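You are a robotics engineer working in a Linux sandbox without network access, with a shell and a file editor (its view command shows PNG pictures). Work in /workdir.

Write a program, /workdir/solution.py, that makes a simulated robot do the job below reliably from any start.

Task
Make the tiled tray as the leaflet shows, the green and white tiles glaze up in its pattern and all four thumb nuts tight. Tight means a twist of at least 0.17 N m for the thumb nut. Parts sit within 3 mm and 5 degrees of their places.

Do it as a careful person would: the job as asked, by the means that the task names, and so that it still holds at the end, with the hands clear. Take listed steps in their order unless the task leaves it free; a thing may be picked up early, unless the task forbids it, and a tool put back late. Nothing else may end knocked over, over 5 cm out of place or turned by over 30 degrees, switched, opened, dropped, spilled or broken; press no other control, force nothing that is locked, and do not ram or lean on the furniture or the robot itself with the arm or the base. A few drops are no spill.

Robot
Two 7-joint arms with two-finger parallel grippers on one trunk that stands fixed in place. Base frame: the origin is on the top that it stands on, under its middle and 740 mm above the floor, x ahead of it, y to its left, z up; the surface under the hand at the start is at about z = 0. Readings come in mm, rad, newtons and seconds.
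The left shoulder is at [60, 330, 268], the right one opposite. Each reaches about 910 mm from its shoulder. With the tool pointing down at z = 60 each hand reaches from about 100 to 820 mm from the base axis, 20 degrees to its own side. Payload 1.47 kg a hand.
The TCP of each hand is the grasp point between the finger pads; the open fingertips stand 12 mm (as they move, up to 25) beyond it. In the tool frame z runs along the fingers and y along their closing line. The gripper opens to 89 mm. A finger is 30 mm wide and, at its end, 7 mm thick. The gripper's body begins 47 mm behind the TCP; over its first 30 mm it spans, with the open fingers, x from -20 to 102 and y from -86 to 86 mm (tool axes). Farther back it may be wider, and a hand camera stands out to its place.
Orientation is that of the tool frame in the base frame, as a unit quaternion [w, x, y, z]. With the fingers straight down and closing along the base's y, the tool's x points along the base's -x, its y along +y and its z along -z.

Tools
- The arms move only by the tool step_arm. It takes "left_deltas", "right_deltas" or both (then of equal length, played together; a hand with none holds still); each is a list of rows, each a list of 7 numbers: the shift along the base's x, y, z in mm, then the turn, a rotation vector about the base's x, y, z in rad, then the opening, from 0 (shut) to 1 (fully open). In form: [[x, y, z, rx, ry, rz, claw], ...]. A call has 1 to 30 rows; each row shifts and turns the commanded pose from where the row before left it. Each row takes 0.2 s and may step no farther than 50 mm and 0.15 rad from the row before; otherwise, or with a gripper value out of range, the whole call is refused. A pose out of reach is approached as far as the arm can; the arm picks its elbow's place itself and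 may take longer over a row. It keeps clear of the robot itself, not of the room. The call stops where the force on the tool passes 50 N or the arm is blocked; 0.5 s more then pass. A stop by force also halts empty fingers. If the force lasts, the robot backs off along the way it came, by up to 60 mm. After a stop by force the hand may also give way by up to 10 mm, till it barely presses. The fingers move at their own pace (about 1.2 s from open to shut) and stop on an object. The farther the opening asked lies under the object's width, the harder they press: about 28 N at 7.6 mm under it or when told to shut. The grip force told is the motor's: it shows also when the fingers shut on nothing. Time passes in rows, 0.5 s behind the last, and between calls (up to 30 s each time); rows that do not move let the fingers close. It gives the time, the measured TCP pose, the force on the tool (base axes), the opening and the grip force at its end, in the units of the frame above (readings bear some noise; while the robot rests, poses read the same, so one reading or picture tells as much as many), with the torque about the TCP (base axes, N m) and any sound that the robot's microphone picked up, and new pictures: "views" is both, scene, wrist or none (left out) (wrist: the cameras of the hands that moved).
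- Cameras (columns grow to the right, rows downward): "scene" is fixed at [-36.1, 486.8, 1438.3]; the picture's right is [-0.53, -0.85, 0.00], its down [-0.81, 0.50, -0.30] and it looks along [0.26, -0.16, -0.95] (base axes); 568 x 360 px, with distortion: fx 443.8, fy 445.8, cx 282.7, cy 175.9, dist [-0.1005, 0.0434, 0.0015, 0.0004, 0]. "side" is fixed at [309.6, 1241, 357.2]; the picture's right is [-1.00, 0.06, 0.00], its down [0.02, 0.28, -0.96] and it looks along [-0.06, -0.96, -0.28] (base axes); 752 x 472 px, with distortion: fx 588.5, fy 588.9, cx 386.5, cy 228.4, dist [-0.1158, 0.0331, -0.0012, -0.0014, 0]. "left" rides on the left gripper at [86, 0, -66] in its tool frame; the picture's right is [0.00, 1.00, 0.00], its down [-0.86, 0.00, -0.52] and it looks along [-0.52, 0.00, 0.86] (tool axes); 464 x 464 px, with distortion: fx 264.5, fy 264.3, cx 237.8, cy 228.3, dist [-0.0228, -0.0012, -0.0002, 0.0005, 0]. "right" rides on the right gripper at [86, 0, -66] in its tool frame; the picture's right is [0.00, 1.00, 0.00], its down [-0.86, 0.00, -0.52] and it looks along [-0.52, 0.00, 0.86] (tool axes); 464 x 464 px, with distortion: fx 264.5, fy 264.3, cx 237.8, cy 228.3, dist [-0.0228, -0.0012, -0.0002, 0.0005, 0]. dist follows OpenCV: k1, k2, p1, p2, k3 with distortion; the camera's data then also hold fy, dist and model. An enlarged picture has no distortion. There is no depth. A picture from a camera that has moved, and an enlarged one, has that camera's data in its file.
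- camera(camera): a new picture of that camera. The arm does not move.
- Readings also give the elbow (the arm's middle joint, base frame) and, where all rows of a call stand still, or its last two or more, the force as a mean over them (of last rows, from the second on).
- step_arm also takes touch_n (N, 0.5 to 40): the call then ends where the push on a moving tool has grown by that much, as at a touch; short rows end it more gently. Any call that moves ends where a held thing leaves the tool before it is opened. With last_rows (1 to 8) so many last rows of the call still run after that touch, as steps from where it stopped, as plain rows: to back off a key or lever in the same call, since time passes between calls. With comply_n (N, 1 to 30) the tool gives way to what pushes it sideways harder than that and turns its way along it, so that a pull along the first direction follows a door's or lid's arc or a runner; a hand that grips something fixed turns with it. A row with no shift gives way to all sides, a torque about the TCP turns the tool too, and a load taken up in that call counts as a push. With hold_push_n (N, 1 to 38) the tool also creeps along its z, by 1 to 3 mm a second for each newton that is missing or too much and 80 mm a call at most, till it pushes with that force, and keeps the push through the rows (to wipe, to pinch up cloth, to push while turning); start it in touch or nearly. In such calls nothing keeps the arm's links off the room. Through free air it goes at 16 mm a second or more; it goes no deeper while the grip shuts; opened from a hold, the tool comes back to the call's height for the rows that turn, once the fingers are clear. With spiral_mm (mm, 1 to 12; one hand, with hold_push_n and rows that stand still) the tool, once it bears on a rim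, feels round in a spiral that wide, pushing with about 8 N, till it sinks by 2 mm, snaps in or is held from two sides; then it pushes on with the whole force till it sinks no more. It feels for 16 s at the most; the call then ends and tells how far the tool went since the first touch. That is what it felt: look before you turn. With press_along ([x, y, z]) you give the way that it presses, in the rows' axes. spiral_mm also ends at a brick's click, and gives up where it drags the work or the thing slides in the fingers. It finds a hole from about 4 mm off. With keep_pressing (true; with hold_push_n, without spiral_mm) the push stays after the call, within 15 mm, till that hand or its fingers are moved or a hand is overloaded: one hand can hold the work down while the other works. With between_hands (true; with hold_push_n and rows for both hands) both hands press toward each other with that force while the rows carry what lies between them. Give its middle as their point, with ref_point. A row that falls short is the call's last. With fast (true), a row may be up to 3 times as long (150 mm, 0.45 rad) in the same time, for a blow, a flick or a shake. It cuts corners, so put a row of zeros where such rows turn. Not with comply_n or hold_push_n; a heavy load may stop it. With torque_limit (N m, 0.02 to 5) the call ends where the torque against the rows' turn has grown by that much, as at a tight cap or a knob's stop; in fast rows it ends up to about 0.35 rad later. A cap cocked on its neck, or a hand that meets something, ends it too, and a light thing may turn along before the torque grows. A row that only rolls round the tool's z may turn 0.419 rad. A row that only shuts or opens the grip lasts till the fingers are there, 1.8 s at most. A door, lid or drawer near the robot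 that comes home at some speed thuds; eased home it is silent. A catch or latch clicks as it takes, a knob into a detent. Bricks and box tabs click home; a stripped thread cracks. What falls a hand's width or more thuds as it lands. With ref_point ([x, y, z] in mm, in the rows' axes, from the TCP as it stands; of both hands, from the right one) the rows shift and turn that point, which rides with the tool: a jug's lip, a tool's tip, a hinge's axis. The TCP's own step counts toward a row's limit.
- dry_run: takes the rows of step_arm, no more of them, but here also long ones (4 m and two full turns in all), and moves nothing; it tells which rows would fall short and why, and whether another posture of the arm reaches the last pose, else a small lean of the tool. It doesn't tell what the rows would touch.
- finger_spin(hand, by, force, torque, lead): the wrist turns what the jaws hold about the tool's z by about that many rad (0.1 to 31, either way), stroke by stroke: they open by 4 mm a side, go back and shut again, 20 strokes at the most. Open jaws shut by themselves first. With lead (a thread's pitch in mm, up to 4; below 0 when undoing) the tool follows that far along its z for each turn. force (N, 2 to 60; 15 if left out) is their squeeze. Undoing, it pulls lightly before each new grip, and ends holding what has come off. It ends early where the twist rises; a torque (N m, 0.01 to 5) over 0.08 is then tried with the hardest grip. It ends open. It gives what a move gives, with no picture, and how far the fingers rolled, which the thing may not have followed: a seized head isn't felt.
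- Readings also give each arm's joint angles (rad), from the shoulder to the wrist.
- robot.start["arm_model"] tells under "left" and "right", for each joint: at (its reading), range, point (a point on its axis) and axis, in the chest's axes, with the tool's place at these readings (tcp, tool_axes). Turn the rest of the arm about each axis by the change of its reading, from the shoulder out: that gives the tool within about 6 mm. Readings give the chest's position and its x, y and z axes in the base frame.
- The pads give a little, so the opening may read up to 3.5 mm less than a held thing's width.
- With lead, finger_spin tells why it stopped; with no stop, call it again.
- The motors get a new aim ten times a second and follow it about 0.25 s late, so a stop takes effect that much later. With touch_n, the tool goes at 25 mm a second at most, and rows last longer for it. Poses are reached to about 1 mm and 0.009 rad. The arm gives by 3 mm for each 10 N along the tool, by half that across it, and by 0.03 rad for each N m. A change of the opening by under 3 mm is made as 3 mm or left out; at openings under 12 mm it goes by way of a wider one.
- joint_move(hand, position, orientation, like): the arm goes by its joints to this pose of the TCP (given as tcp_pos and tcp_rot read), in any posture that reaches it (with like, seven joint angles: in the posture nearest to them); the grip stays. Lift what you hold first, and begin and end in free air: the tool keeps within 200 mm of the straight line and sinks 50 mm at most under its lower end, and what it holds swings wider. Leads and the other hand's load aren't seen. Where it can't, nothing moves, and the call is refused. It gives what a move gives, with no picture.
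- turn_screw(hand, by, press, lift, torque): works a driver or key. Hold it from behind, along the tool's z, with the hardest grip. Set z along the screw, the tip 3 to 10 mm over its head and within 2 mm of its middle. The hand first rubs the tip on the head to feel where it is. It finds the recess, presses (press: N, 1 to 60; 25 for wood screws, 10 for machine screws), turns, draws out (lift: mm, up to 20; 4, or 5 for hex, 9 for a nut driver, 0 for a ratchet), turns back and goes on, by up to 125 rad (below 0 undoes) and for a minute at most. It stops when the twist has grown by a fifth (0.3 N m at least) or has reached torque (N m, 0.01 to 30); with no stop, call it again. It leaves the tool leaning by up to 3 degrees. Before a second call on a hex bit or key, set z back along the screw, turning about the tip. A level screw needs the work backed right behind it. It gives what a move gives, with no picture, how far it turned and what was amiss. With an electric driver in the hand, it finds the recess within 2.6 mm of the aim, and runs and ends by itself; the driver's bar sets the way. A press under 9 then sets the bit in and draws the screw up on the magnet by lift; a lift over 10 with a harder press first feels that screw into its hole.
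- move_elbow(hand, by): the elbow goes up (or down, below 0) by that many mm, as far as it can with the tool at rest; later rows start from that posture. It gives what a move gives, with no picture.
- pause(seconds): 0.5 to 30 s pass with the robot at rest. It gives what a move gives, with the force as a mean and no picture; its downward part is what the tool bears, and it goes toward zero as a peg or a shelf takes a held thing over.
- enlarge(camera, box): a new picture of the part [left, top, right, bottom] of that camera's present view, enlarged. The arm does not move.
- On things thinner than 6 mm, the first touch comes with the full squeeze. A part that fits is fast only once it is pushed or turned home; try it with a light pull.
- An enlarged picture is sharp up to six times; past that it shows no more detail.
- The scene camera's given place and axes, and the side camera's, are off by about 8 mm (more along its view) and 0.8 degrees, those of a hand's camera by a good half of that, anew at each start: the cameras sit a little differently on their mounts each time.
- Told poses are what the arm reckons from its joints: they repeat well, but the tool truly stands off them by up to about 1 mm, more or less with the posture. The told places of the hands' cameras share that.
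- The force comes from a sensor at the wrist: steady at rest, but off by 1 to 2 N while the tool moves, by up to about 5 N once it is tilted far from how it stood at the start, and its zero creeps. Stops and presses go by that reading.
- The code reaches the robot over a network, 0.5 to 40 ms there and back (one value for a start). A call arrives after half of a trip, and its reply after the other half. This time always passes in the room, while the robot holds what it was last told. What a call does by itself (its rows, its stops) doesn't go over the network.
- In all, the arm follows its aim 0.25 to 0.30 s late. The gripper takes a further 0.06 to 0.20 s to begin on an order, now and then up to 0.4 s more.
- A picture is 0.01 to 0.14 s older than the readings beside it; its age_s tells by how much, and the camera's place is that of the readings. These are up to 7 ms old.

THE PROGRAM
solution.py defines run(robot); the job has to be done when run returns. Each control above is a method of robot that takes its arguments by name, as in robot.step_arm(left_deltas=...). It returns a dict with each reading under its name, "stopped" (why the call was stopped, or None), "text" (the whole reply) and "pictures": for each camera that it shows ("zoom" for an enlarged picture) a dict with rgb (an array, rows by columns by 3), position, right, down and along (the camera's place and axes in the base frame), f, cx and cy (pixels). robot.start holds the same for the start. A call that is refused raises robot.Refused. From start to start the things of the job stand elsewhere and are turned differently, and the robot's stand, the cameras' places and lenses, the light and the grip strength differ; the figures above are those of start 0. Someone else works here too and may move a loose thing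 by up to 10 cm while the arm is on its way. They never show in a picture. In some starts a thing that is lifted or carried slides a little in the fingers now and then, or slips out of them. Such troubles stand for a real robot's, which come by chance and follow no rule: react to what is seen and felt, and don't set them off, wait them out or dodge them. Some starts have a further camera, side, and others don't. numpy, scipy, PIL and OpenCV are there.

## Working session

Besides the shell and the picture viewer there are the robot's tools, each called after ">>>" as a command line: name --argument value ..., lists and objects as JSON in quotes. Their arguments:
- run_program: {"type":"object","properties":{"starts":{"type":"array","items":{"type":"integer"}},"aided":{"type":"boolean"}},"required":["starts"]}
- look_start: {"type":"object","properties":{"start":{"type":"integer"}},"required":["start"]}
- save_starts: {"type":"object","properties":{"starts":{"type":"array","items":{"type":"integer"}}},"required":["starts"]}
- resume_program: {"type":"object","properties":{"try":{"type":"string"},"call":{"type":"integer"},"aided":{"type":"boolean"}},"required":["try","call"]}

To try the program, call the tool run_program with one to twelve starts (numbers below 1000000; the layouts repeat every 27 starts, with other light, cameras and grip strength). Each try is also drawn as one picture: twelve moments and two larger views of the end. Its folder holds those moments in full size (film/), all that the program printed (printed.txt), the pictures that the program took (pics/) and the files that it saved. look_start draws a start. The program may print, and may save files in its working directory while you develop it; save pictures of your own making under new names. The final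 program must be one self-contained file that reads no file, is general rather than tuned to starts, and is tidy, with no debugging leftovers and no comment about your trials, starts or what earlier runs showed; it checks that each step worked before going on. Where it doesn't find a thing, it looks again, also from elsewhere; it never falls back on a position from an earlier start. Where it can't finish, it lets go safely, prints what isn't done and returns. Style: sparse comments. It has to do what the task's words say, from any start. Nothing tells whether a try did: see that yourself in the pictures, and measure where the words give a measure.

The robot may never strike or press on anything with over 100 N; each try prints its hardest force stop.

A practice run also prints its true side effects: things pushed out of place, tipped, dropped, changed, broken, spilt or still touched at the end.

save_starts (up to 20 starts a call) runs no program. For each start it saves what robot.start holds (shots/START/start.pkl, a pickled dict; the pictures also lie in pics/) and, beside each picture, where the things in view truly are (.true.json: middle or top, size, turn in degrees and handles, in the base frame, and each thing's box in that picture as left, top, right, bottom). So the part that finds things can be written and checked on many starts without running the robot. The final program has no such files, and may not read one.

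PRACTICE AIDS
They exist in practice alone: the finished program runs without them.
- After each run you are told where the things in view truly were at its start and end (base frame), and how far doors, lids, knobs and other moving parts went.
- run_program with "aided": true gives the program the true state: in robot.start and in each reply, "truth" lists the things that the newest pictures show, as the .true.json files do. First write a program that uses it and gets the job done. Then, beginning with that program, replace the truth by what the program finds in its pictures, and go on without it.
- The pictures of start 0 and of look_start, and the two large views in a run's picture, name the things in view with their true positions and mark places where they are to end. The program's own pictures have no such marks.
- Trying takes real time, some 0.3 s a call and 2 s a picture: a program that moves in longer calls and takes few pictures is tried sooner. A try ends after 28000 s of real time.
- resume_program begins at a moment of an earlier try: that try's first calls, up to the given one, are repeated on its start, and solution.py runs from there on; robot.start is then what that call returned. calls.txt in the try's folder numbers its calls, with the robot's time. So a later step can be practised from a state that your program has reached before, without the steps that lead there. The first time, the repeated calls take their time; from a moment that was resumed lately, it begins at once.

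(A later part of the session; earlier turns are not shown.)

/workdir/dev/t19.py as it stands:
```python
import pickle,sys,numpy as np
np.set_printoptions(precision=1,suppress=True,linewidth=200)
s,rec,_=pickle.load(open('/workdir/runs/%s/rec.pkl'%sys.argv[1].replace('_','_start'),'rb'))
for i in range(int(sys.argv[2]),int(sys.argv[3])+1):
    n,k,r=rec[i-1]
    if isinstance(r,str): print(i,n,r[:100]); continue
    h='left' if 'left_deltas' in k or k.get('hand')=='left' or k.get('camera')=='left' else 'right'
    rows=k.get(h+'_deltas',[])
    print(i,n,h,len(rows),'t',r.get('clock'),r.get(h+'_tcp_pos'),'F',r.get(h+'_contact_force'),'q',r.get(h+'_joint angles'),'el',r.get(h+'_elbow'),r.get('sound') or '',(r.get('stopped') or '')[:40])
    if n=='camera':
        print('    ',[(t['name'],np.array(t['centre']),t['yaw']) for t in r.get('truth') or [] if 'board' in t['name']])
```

```bash
cd /workdir; cat src/c_bench.py; grep "passed its limit\|KEY" runs/032_*/out.txt | cut -c1-260
```

```text
# ---------------------------------------------------------------- what is known of the table

VOXEL, CELL, HEADROOM = 20, 10, 265
CORNER = np.array([-400, -1100, 30])


class Bench:
    """The parts, the table's top as last seen, and the space that the cameras have seen to be empty."""

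    def __init__(self):
        self.voxels = np.mgrid[-400:1201:VOXEL, -1100:1101:VOXEL, 30:311:VOXEL].transpose(1, 2, 3, 0)
        self.cells = np.mgrid[-400:1201:CELL, -1100:1101:CELL, 8:9].transpose(1, 2, 3, 0)[:, :, 0]
        self.empty = np.zeros(self.voxels.shape[:3], bool)
        self.depth = np.zeros(self.voxels.shape[:3])
        self.seen = np.full(self.cells.shape[:2], UNSEEN, np.uint8)
        self.top = np.zeros(self.cells.shape[:2], bool)
        self.unsearched = np.ones(self.cells.shape[:2])
        self.board, self.placed, self.loose, self.rests, self.last_loss = None, {}, [], [], None

    @property
    def tray(self):
        return [self.board, *self.placed.values()] if self.board else []

    @property
    def parts(self):
        return self.tray + self.loose

    @property
    def rails(self):
        return [p for p in self.tray if p.material == WOOD]

    def known(self, kind):
        return [p for p in self.parts if p.kind == kind]

    def lying(self, kind):
        return [p for p in self.loose if p.kind == kind]

    def chart(self, view, margin=8):
        """Enters what the view shows; space is empty where the table or a known part shows behind it."""
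        clear = cv2.morphologyEx((view.labels == TABLE).astype(np.uint8), cv2.MORPH_OPEN, np.ones((5, 5)))
        labels, slant = view.label_at(self.cells), norm((self.cells - view.eye)[..., :2], axis=-1) / view.eye[2]
        hidden = (wider_than(labels == WHITE, 80) | wider_than(labels != TABLE, 150)) & ~np.isin(labels, (TABLE, PLY))
        np.copyto(self.seen, labels, where=(labels != UNSEEN) & ~hidden & (slant < np.where(self.seen == UNSEEN, 2.2, 1.2)))
        regions, _ = ndimage.label(ndimage.binary_opening(self.seen == TABLE, np.ones((4, 4))))
        large = (np.bincount(regions.ravel()) > 80)[regions] & (regions > 0)
        if large.any():
            hull = cv2.convexHull(np.argwhere(large | self.top)[:, ::-1].astype(np.int32))
            self.top = cv2.fillConvexPoly(np.zeros_like(self.seen), hull, 1) > 0

        clear |= view.covered(self.parts, margin)
        clear = cv2.morphologyEx(clear, cv2.MORPH_CLOSE, np.ones((11, 11))) * (view.labels != UNSEEN)
        self.empty |= view.label(view.project(self.voxels), clear) > 0
        empty = (self.empty | (self.voxels[..., 2] > HEADROOM)) & self.top[::2, ::2, None]
        self.depth = VOXEL * np.where(empty, 0.5 - ndimage.distance_transform_edt(empty),
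                                      ndimage.distance_transform_edt(~empty) - 0.5)

    def hazard(self, points):
        """How deep the points lie in space that isn't known to be empty; below zero if they stay out."""
        return ndimage.map_coordinates(self.depth, ((points - CORNER) / VOXEL).T, order=1, mode='nearest').T

    def room(self, keep_off):
        """For each cell, how far the table is bare round it."""
        bare = (self.seen == TABLE) & self.top
        for part in [*self.parts, *self.rests, *keep_off]:
            bare[bare] = part.distance(self.cells[bare]) > (35 if part.kind == 'board' else 5)
        return CELL * ndimage.distance_transform_edt(bare)

    @staticmethod
    def read(chart, points):
        return ndimage.map_coordinates(chart, ((points - CORNER)[:, :2] / CELL).T, order=1)

    def level(self, part):
        """A tile's slope is hard to see, but it can't have one if its middle is down on what lies under it."""
        floors = [p.T[2, 3] + p.size[2] for p in self.parts if p.distance(np.r_[part.centre[:2], p.centre[2]]) < 0]
        floors += [REST_TOP for rest in self.rests if rest.distance(part.centre) < 10]
        if part.is_tile and tilt_of(part.T) < 0.17 and abs(part.T[2, 3] - max(floors, default=0)) < 2:
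            part.T = pose(*part.centre[:2], max(floors, default=0), yaw_of(part.T))

    def settle(self, part):
        """Sets a level part down on the table, on a rest or on the part that it lies on."""
        footprint = part.points(12) * [1, 1, 0]
        below = [p for p in self.parts if p is not part and p.distance(footprint + [0, 0, p.centre[2]]).min() < 0]
        levels = [0] + ([p.T[2, 3] + p.size[2] for p in below] or [REST_TOP * part.is_tile])
        height = max(part.T[2, 3] + 1.5 * part.is_tile, 0)
        level = min(levels, key=lambda z: abs(z - height))
        if abs(level - height) < 4 + 2 * part.is_tile and tilt_of(part.T) * part.size[0] < 7.5:
            part.T = pose(*part.T[:2, 3], level, yaw_of(part.T))

    def refit(self, view, part):
        """Measures a loose part anew, or drops it if it is gone; True if the view shows it about where it was."""
        others = [p for p in self.parts if p is not part]
        trial, colour = Part(part.kind, part.T), colour_match(view, part, others)[0]
        result = fit_lying(view, trial, others)
        fitted = result.support > 0.7 and result.spread < 2 and colour_match(view, trial, others)[0] > 0.7
        if fitted and part.toppled is None:
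            part.T = trial.T
        if not fitted and result.share > 0.5 and colour < 0.35:
            self.loose.remove(part)
        return fitted or (part.trust == EXAMINED and colour > 0.6)

    def refresh(self, view, wanted=None):
        """Brings the loose parts up to date; gives those that the view has shown clearly."""
        far = [p for p in self.loose if p is not wanted
               and (view.label_at(p.centre) == UNSEEN or norm((p.centre - view.eye)[:2]) > 1.1 * view.eye[2])]
        sure = [p for p in list(self.loose) if p not in far and self.refit(view, p)]
        for part in discover(view, self.tray + sure + far):
            part.trust = max([GLIMPSED] + [min(p.trust, SURVEYED) for p in self.lying(part.kind)
                                           if norm(p.centre - part.centre) < 4])
            self.loose = [p for p in self.loose if p in sure or p.distance(part.points(10)).min() > 0] + [part]
            sure.append(part)
        return sure

    def rummage(self, views, kind, near, radius, decoys=()):
        """A rough guess at a fallen part round that point, from colour that no known part accounts for."""
        material, size, images = MATERIAL[kind], size_of(kind), []
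        worth = np.full(UNSEEN + 1, -1.0)
        worth[[WOOD, PLY, BRASS]] = {BRASS: (0.2, 0, 1), WOOD: (1, -0.5, 1)}.get(material, -1)
        worth[[material, UNSEEN]] = 1, 0
        for view in views:
            known = view.covered([p for p in [*self.parts, *decoys] if p.material == material], 2)
            images.append(np.minimum(worth[view.labels], 1 - 0.9 * known))
        matches, yaws = [], np.arange(0, PI, PI if material == BRASS else 14 / size[0])
        for z in (8, 18, 28, 38, 48) if len(views) > 1 else (18,):
            grid = plane(near, radius, 3, z)
            image = np.mean([view.label(view.project(grid), image) for view, image in zip(views, images)], 0)
            inside = np.where(self.hazard(plane(near, radius, 3, 90)) < 10, image, -1)
            matches.append(match(grid, inside, -1.5 * (image - 0.2).clip(0), kind, yaws, 16))
        score, T = best(matches)
        return score, Part(kind, T @ pose(z=-0.6 * size[2]))

    def clutter_round(self, views, part):
        """Points of the tile rests near the part."""
        grid = plane(part.centre, int(part.size[0] / 2 + 40), 4, REST_TOP - 1)
        labels = np.array([view.label(view.project(grid), np.where(view.covered(self.parts, 3), UNSEEN, view.labels))
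                           for view in views])
        return grid[np.isin(labels, (WOOD, PLY)).any(0) & (labels != TABLE).all(0)]

    def is_heaped(self, part):
        """Whether the part lies on the tray or on another part."""
        return clearance(part.points(8) - [0, 0, 5], [p for p in self.parts if p.centre[2] < part.centre[2] - 3]) < -1.5

    def slideway(self, tile, goal):
        """Poses that take the tile as near to the goal as the parts beside it allow."""
        beside = [p for p in self.parts[1:] if p is not tile and p.T[2, 3] < tile.centre[2] < p.top]
        fine, path = np.array([1, 1, 0, 0, 0, 0.008]), [tile.T]

        def cost(T):
            return apart(T, goal) + 3 * sum(max(overlap(T, tile.size, p) + 0.7, 0) for p in beside)

        while True:
            onward = difference(path[-1], goal).clip(-3 * fine, 3 * fine)
            moves = itertools.product(*[{0, -small, small, large} for small, large in zip(fine, onward)])
            T = min((advanced(path[-1], move) for move in moves), key=cost)
            if cost(T) > cost(path[-1]) - 0.01:
                return path + [goal] if apart(path[-1], goal) < 2 else path
            path.append(T)

    def confirm(self, view, part):
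        """Whether the view shows a part of the tray about where it should be; a tile's place is taken from it."""
        others = [p for p in self.parts if p is not part]
        for reach in (3, 12) if part.is_tile else (3,):
            trial = Part(part.kind, part.T, part.is_tile)
            result = fit([view], [trial], others, flat(0.3), reach)
            if result.support > 0.6 and colour_match(view, trial, others)[0] > 0.6:
                if not part.is_tile:
                    return True
                if result.spread < 1:
                    part.T = pose(*trial.T[:2, 3], BOARD_TOP, yaw_of(trial.T))
                    return True
        return False

    def forget(self, part):
        """Gives the part up for lost, and marks its surroundings as the place to look for it."""
        self.loose = [p for p in self.loose if p is not part]
        self.placed = {step: p for step, p in self.placed.items() if p is not part}
        distance = norm((self.cells - part.centre)[..., :2], axis=-1)
        self.seen[distance < 60], self.unsearched[distance < 300], self.last_loss = part.material, 1, part.centre

    def track(self, view, play=2, support=0.65, share=0):
        """Measures the tray anew, by its tiles too if a load blocks the view; False if it isn't about where it was."""
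        frame = [self.board, *self.rails] + [p for p in self.tray if p.is_tile and view.loads]
        trial = [Part(p.kind, p.T, p.is_tile) for p in frame]
        freedom = play * np.array([1, 1, 0.5, 0.001, 0.001, 0.005])
        result = fit([view], trial, [p for p in self.parts if p not in frame], freedom, play + 1)
        if result.support < support or result.spread > 3 or result.share < share:
            return False
        self.move_tray(pose(*trial[0].T[:2, 3], 0, yaw_of(trial[0].T)))
        return True

    def find_tray(self, view, near):
        """Matches the tray's rectangle of colour round that point, then fits it to its edges."""
        grid, before = plane(near, 320, 5, BOARD_TOP), self.board.T
        labels = view.label(view.project(grid), np.where(view.covered(view.loads, 2), UNSEEN, view.labels))
        image = np.isin(labels, [WOOD] + [p.material for p in self.tray]).astype(float) - (labels == TABLE)
        _, T = match(grid, image, -0.4 * image, 'board', yaw_of(before) + np.arange(-15, 15) * PI / 30, 20)
        self.move_tray(raised(T, -BOARD_TOP))
        if self.track(view, 20, 0.6, 0.35):
            return True
        self.move_tray(before)
        return False

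    def move_tray(self, T):
        motion = T @ inv(self.board.T)
        for part in self.tray:
            part.T = motion @ part.T

    def lead(self, kinds):
        """The most promising place to look for parts of those kinds, and how often it has been searched."""
        open_cells = self.top.copy()
        for part in self.parts if 'board' not in kinds else []:
            open_cells[open_cells] = part.distance(self.cells[open_cells]) > 20
        promise = [ndimage.gaussian_filter((8 * likeness(self.seen, MATERIAL[kind]) ** 2 + 0.3 * (self.seen != TABLE))
                                           * open_cells, np.sqrt(size_of(kind)[1]) / 3) for kind in kinds]
        cell = (np.max(promise, 0) * self.unsearched).argmax()
        point, searched = self.cells.reshape(-1, 3)[cell], round(-np.log(self.unsearched.flat[cell]))
        self.unsearched[norm(self.cells - point, axis=-1) < 100] /= np.e
        return point, searched


def wider_than(mask, width):
    """The regions of a mask of cells that are at least that wide."""
    core = ndimage.distance_transform_edt(mask) > width / 2 / CELL
    return core.any() & (ndimage.distance_transform_edt(~core) < width / 2 / CELL + 2)


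def overlap(T, size, part):
    """How deep a rectangle at that pose cuts into the part, seen from above; below zero if they are apart."""
    axes = np.vstack([T[:2, :2].T, part.T[:2, :2].T])
    widths = abs(axes @ T[:2, :2]) @ size[:2] + abs(axes @ part.T[:2, :2]) @ part.size[:2]
    return (widths / 2 - abs(axes @ (T - part.T)[:2, 3])).min()


def clearance(points, parts):
    middle = points.mean(0)
    radius = norm(points - middle, axis=1).max() + 60
    return min([p.distance(points).min() for p in parts if norm(p.centre - middle) < radius + norm(p.size) / 2] + [60])
runs/032_start130/out.txt: 814 1471     KEY right hand out of reach, approached as far as the arm can row 3 (row 3: the arm would meet the robot's body; short by 4.0 mm and 0.0 rad)
runs/032_start140/out.txt: 433  790  STOP step_arm stopped in row 8 (left hand): the force on the tool passed its limit at 77 N (the readings are from after the stop); the commanded pose is now the measured one
runs/032_start140/out.txt: 435  797  STOP step_arm stopped in row 14 (left hand): the force on the tool passed its limit at 59 N (the readings are from after the stop); the commanded pose is now the measured one
runs/032_start142/out.txt: 771 1383    KEY left hand out of reach, approached as far as the arm can row 6 (row 6: the arm would meet the other arm; short by 12.0 mm and 0.14 rad)
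runs/032_start142/out.txt: 772 1384  KEY left hand out of reach, approached as far as the arm can row 1 (row 1: the arm would meet the other arm; short by 7.0 mm and 0.087 rad)
runs/032_start142/out.txt: 773 1385  KEY left hand out of reach, approached as far as the arm can row 1 (row 1: the arm would meet the other arm; short by 8.0 mm and 0.087 rad)
runs/032_start142/out.txt: 774 1386  KEY left hand out of reach, approached as far as the arm can row 1 (row 1: the arm would meet the other arm; short by 8.0 mm and 0.087 rad)
runs/032_start142/out.txt: 775 1386  KEY left hand out of reach, approached as far as the arm can row 1 (row 1: the arm would meet the other arm; short by 8.0 mm and 0.087 rad)
runs/032_start142/out.txt: 776 1387  KEY left hand out of reach, approached as far as the arm can row 1 (row 1: the arm would meet the other arm; short by 8.0 mm and 0.087 rad)
runs/032_start142/out.txt: 777 1388  KEY left hand out of reach, approached as far as the arm can row 1 (row 1: the arm would meet the other arm; short by 8.0 mm and 0.087 rad)
runs/032_start142/out.txt: 778 1389  KEY left hand out of reach, approached as far as the arm can row 1 (row 1: the arm would meet the other arm; short by 8.0 mm and 0.087 rad)
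runs/032_start171/out.txt:  32   46   STOP step_arm stopped in row 4 (left hand): the force on the tool passed its limit at 71 N (the readings are from after the stop) (hand on the other arm); the commanded pose 
runs/032_start171/out.txt:  32   46   KEY right hand out of reach, approached as far as the arm can row 3 (row 3: the arm would meet the other arm; short by 40.0 mm and 0.07 rad)
runs/032_start171/out.txt: 726 1221    KEY left hand out of reach, approached as far as the arm can row 5 (row 5: the arm would meet the other arm; short by 6.0 mm and 0.07 rad)
runs/032_start171/out.txt: 727 1222  KEY left hand out of reach, approached as far as the arm can row 1 (row 1: the arm would meet the other arm; short by 10.0 mm and 0.122 rad)
runs/032_start171/out.txt: 728 1223  KEY left hand out of reach, approached as far as the arm can row 1 (row 1: the arm would meet the other arm; short by 10.0 mm and 0.122 rad)
runs/032_start171/out.txt: 729 1224  KEY left hand out of reach, approached as far as the arm can row 1 (row 1: the arm would meet the other arm; short by 10.0 mm and 0.122 rad)
runs/032_start171/out.txt: 730 1224  KEY left hand out of reach, approached as far as the arm can row 1 (row 1: the arm would meet the other arm; short by 10.0 mm and 0.122 rad)
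runs/032_start171/out.txt: 731 1225  KEY left hand out of reach, approached as far as the arm can row 1 (row 1: the arm would meet the other arm; short by 10.0 mm and 0.122 rad)
runs/032_start171/out.txt: 732 1226  KEY left hand out of reach, approached as far as the arm can row 1 (row 1: the arm would meet the other arm; short by 10.0 mm and 0.122 rad)
runs/032_start171/out.txt: 733 1227  KEY left hand out of reach, approached as far as the arm can row 1 (row 1: the arm would meet the other arm; short by 10.0 mm and 0.122 rad)
runs/032_start171/out.txt: 734 1228  KEY left hand out of reach, approached as far as the arm can row 1 (row 1: the arm would meet the other arm; short by 10.0 mm and 0.122 rad)
runs/032_start171/out.txt: 735 1229  KEY left hand out of reach, approached as far as the arm can row 1 (row 1: the arm would meet the other arm; short by 10.0 mm and 0.122 rad)
runs/032_start171/out.txt: 736 1230  KEY left hand out of reach, approached as far as the arm can row 1 (row 1: the arm would meet the other arm; short by 10.0 mm and 0.122 rad)
runs/032_start171/out.txt: 737 1230  KEY left hand out of reach, approached as far as the arm can row 1 (row 1: the arm would meet the other arm; short by 10.0 mm and 0.122 rad)
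runs/032_start171/out.txt: 738 1231  KEY left hand out of reach, approached as far as the arm can row 1 (row 1: the arm would meet the other arm; short by 10.0 mm and 0.122 rad)
runs/032_start171/out.txt: 739 1232  KEY left hand out of reach, approached as far as the arm can row 1 (row 1: the arm would meet the other arm; short by 10.0 mm and 0.122 rad)
runs/032_start171/out.txt: 740 1234  KEY left hand out of reach, approached as far as the arm can row 2 (row 2: the arm would meet the other arm; short by 15.0 mm and 0.0 rad)
```

```bash
cd /workdir; W=220 dev/lg 032_171 0 60; python3 dev/t19.py 032_171 26 36
```

```text
5 find_board
5 go R (490.0,-77.2,300.0|-112.4) r499 roll0.6 rows15 risk 0.08 max 0.93 q35 [-0.8 -0.4] elb 159
5 go L (519.9,330.0,330.0|105.5) r460 roll-1.3 rows14 risk 0.11 max 0.20 q35 [-0.4 -0.1] elb 47
8 unwind -> None [ 0. -0.1 -0. 1.8 0. 1.4 -1.3] (520.5,330.6,329.5|105.5)
11 unwind -> None [ 0.5 0.1 0. 1.8 0. 1.3 -0.7] (490.9,-76.9,299.1|-112.6 t0.5)
12 track 20 -> True ['0.99/1.00/0.30'] b(463.4,-160.6,0.0|-0.5) err[ 5.4 -1.6]0.5
13 calibrate R 30
13 go R (407.8,-104.9,300.0|-45.1) r414 roll1.8 rows9 risk 0.15 max 0.15 q35 [0. 0.] elb 0
15 go R (536.1,-130.5,300.0|-157.5) r516 roll-0.0 rows15 risk 0.07 max 0.13 q35 [0. 0.] elb 1
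17 go R (463.2,-239.3,300.0|89.9) r413 roll-1.8 rows15 risk 0.18 max 0.18 q35 [-0. 0.] elb 1
19 go R (456.9,-154.2,105.0|135.2) r434 roll-1.2 rows6 risk 0.05 max 0.14 q35 [-0.1 -0. ] elb 4
21 go R (463.4,-169.6,105.0|-89.7) r434 roll1.2 rows17 risk 0.05 max 0.05 q35 [ 0. -0.] elb 1
23 mount [-4.4 -3.8 2.4 -7.9 -0.1 5.1] 0.99 b(458.6,-158.4,0.0|-0.7) err[0.6 0.6]0.3
23 + new tn(478.3,29.3,0.0|-175.3) err[0.3 0.3 0. ]
23 + new tn(582.0,5.2,0.0|-175.3) err[-0. 0.2 0. ]
23 + new tn(629.7,-113.5,0.0|-169.0) err[ 47.7 -118.5 0. ]
23 + new gt(359.2,92.6,12.0|112.1) err[-0.8 0.6 -0.5]0.1
23 + new sr(684.8,-243.3,0.0|34.3) err[0.8 0.7 0. ]0.3
24 calibrate L 0.80
24 go L (382.8,-179.4,300.0|15.5) r603 roll-1.9 rows14 risk 0.14 max 0.14 q35 [-0. 0.] elb 1
24 go R (519.9,-330.0,330.0|-111.6) r460 roll1.2 rows7 risk 0.11 max 0.11 q35 [ 0.1 -0. ] elb 3
28 unwind -> None [ 0.8 0.5 0.3 1.2 -0.1 1.5 -1.8] (382.2,-179.1,300.4|15.5)
29 go L (396.6,-206.8,300.0|38.0) r634 roll-1.5 rows3 risk 0.21 max 0.21 q35 [ 0.3 -0.1] elb 21
31 go L (497.3,-89.9,300.0|-119.5) r606 roll1.8 rows26 risk 0.14 max 0.17 q35 [ 0.2 -0.1] elb 16
31 go R (266.2,-188.8,330.0|-77.0) r250 roll1.2 rows8 risk 0.68 max 0.68 q35 [-0.1 -0. ] elb 1
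32 STOP step_arm stopped in row 4 (left hand): the force on the tool passed its limit at 71 N (the readings are from after the stop) (hand on the other arm)
32 KEY right hand  row 3 (row 3: the arm would meet the other arm; short by 40.0 mm and 0.07 rad)
34 MISHAP the right hand did not get to its aim
34 free_hands
36 free_hands
41 find_board
43 REFUSED joint_move it found no way there; nothing moved
43 free_hands
48 find_board
50 unwind -> None [ 0.1 -0.1 -0. 1.9 0. 1.4 -1.2] (505.6,-307.2,332.4|-110.9 t0.8)
50 go R (538.8,-131.3,300.0|-89.1) r518 roll1.2 rows5 risk 0.06 max 0.10 q35 [-0. 0.] elb 1
50 go L (519.9,330.0,330.0|105.5) r460 roll-1.3 rows15 risk 0.11 max 0.15 q35 [ 0.2 -0.1] elb 16
52 MISHAP the left hand did not get to its aim
52 free_hands
57 find_board
57 go R (368.6,-21.3,300.0|-89.0) r437 roll0.8 rows8 risk 0.04 max 0.09 q35 [-0. 0.] elb 0
57 go L (399.9,330.0,330.0|105.5) r340 roll-1.3 rows5 risk 0.24 max 0.24 q35 [-0. -0.] elb 1
60 track 20 -> True ['1.00/0.99/0.45'] b(459.5,-161.3,0.0|-0.5) err[ 1.5 -2.3]0.5
26 step_arm left 14 t 40.2 [383.3, -179.1, 300.6] F [-0.1, 0.2, -0.1] q [0.672, 0.511, 0.499, 1.197, -0.241, 1.492, -1.735] el [188.0, 196.1, 501.1]  
27 step_arm left 1 t 41.0 [382.5, -179.4, 300.2] F [-0.2, 0.1, 0.0] q [0.663, 0.501, 0.503, 1.218, -0.232, 1.473, -1.737] el [187.1, 199.0, 502.9]  
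28 joint_move left 0 t 42.0 [382.2, -179.1, 300.4] F [0.1, 0.4, 0.3] q [0.798, 0.473, 0.3, 1.222, -0.133, 1.463, -1.791] el [172.9, 191.9, 505.9]  
29 camera left 0 t None None F None q None el None  
     [('tray board', array([ 458., -159.,   19.]), -1.0)]
30 step_arm left 3 t 43.6 [397.0, -207.2, 299.6] F [0.1, 0.1, 0.2] q [0.883, 0.639, 0.236, 0.955, -0.141, 1.564, -1.403] el [188.0, 156.1, 472.9]  
31 camera left 0 t None None F None q None el None  
     [('tray board', array([ 458., -159.,   19.]), -1.0)]
32 step_arm right 8 t 46.5 [481.6, -302.1, 330.7] F [0.8, -3.4, 0.9] q [1.379, -0.482, -1.059, 1.927, -0.391, 1.475, -0.902] el [83.1, -449.8, 540.1]  stopped in row 4 (left hand): the force 
33 step_arm right 2 t 47.5 [519.7, -328.1, 331.8] F [0.1, -0.6, -0.3] q [1.473, -0.319, -1.272, 1.808, -0.316, 1.438, -0.934] el [101.8, -412.1, 551.1]  
34 step_arm right 5 t 49.4 [503.7, -301.0, 336.9] F [-0.6, -0.5, 0.1] q [1.415, -0.353, -1.138, 1.847, -0.33, 1.456, -0.853] el [94.8, -417.0, 551.0]  
35 camera right 0 t None None F None q None el None  
     [('tray board', array([ 458., -159.,   19.]), -1.0)]
36 step_arm left 2 t 50.4 [380.8, -204.0, 323.1] F [-3.6, 4.4, -8.2] q [0.89, 0.579, 0.25, 0.984, -0.145, 1.578, -1.408] el [177.9, 164.1, 484.9]  
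```

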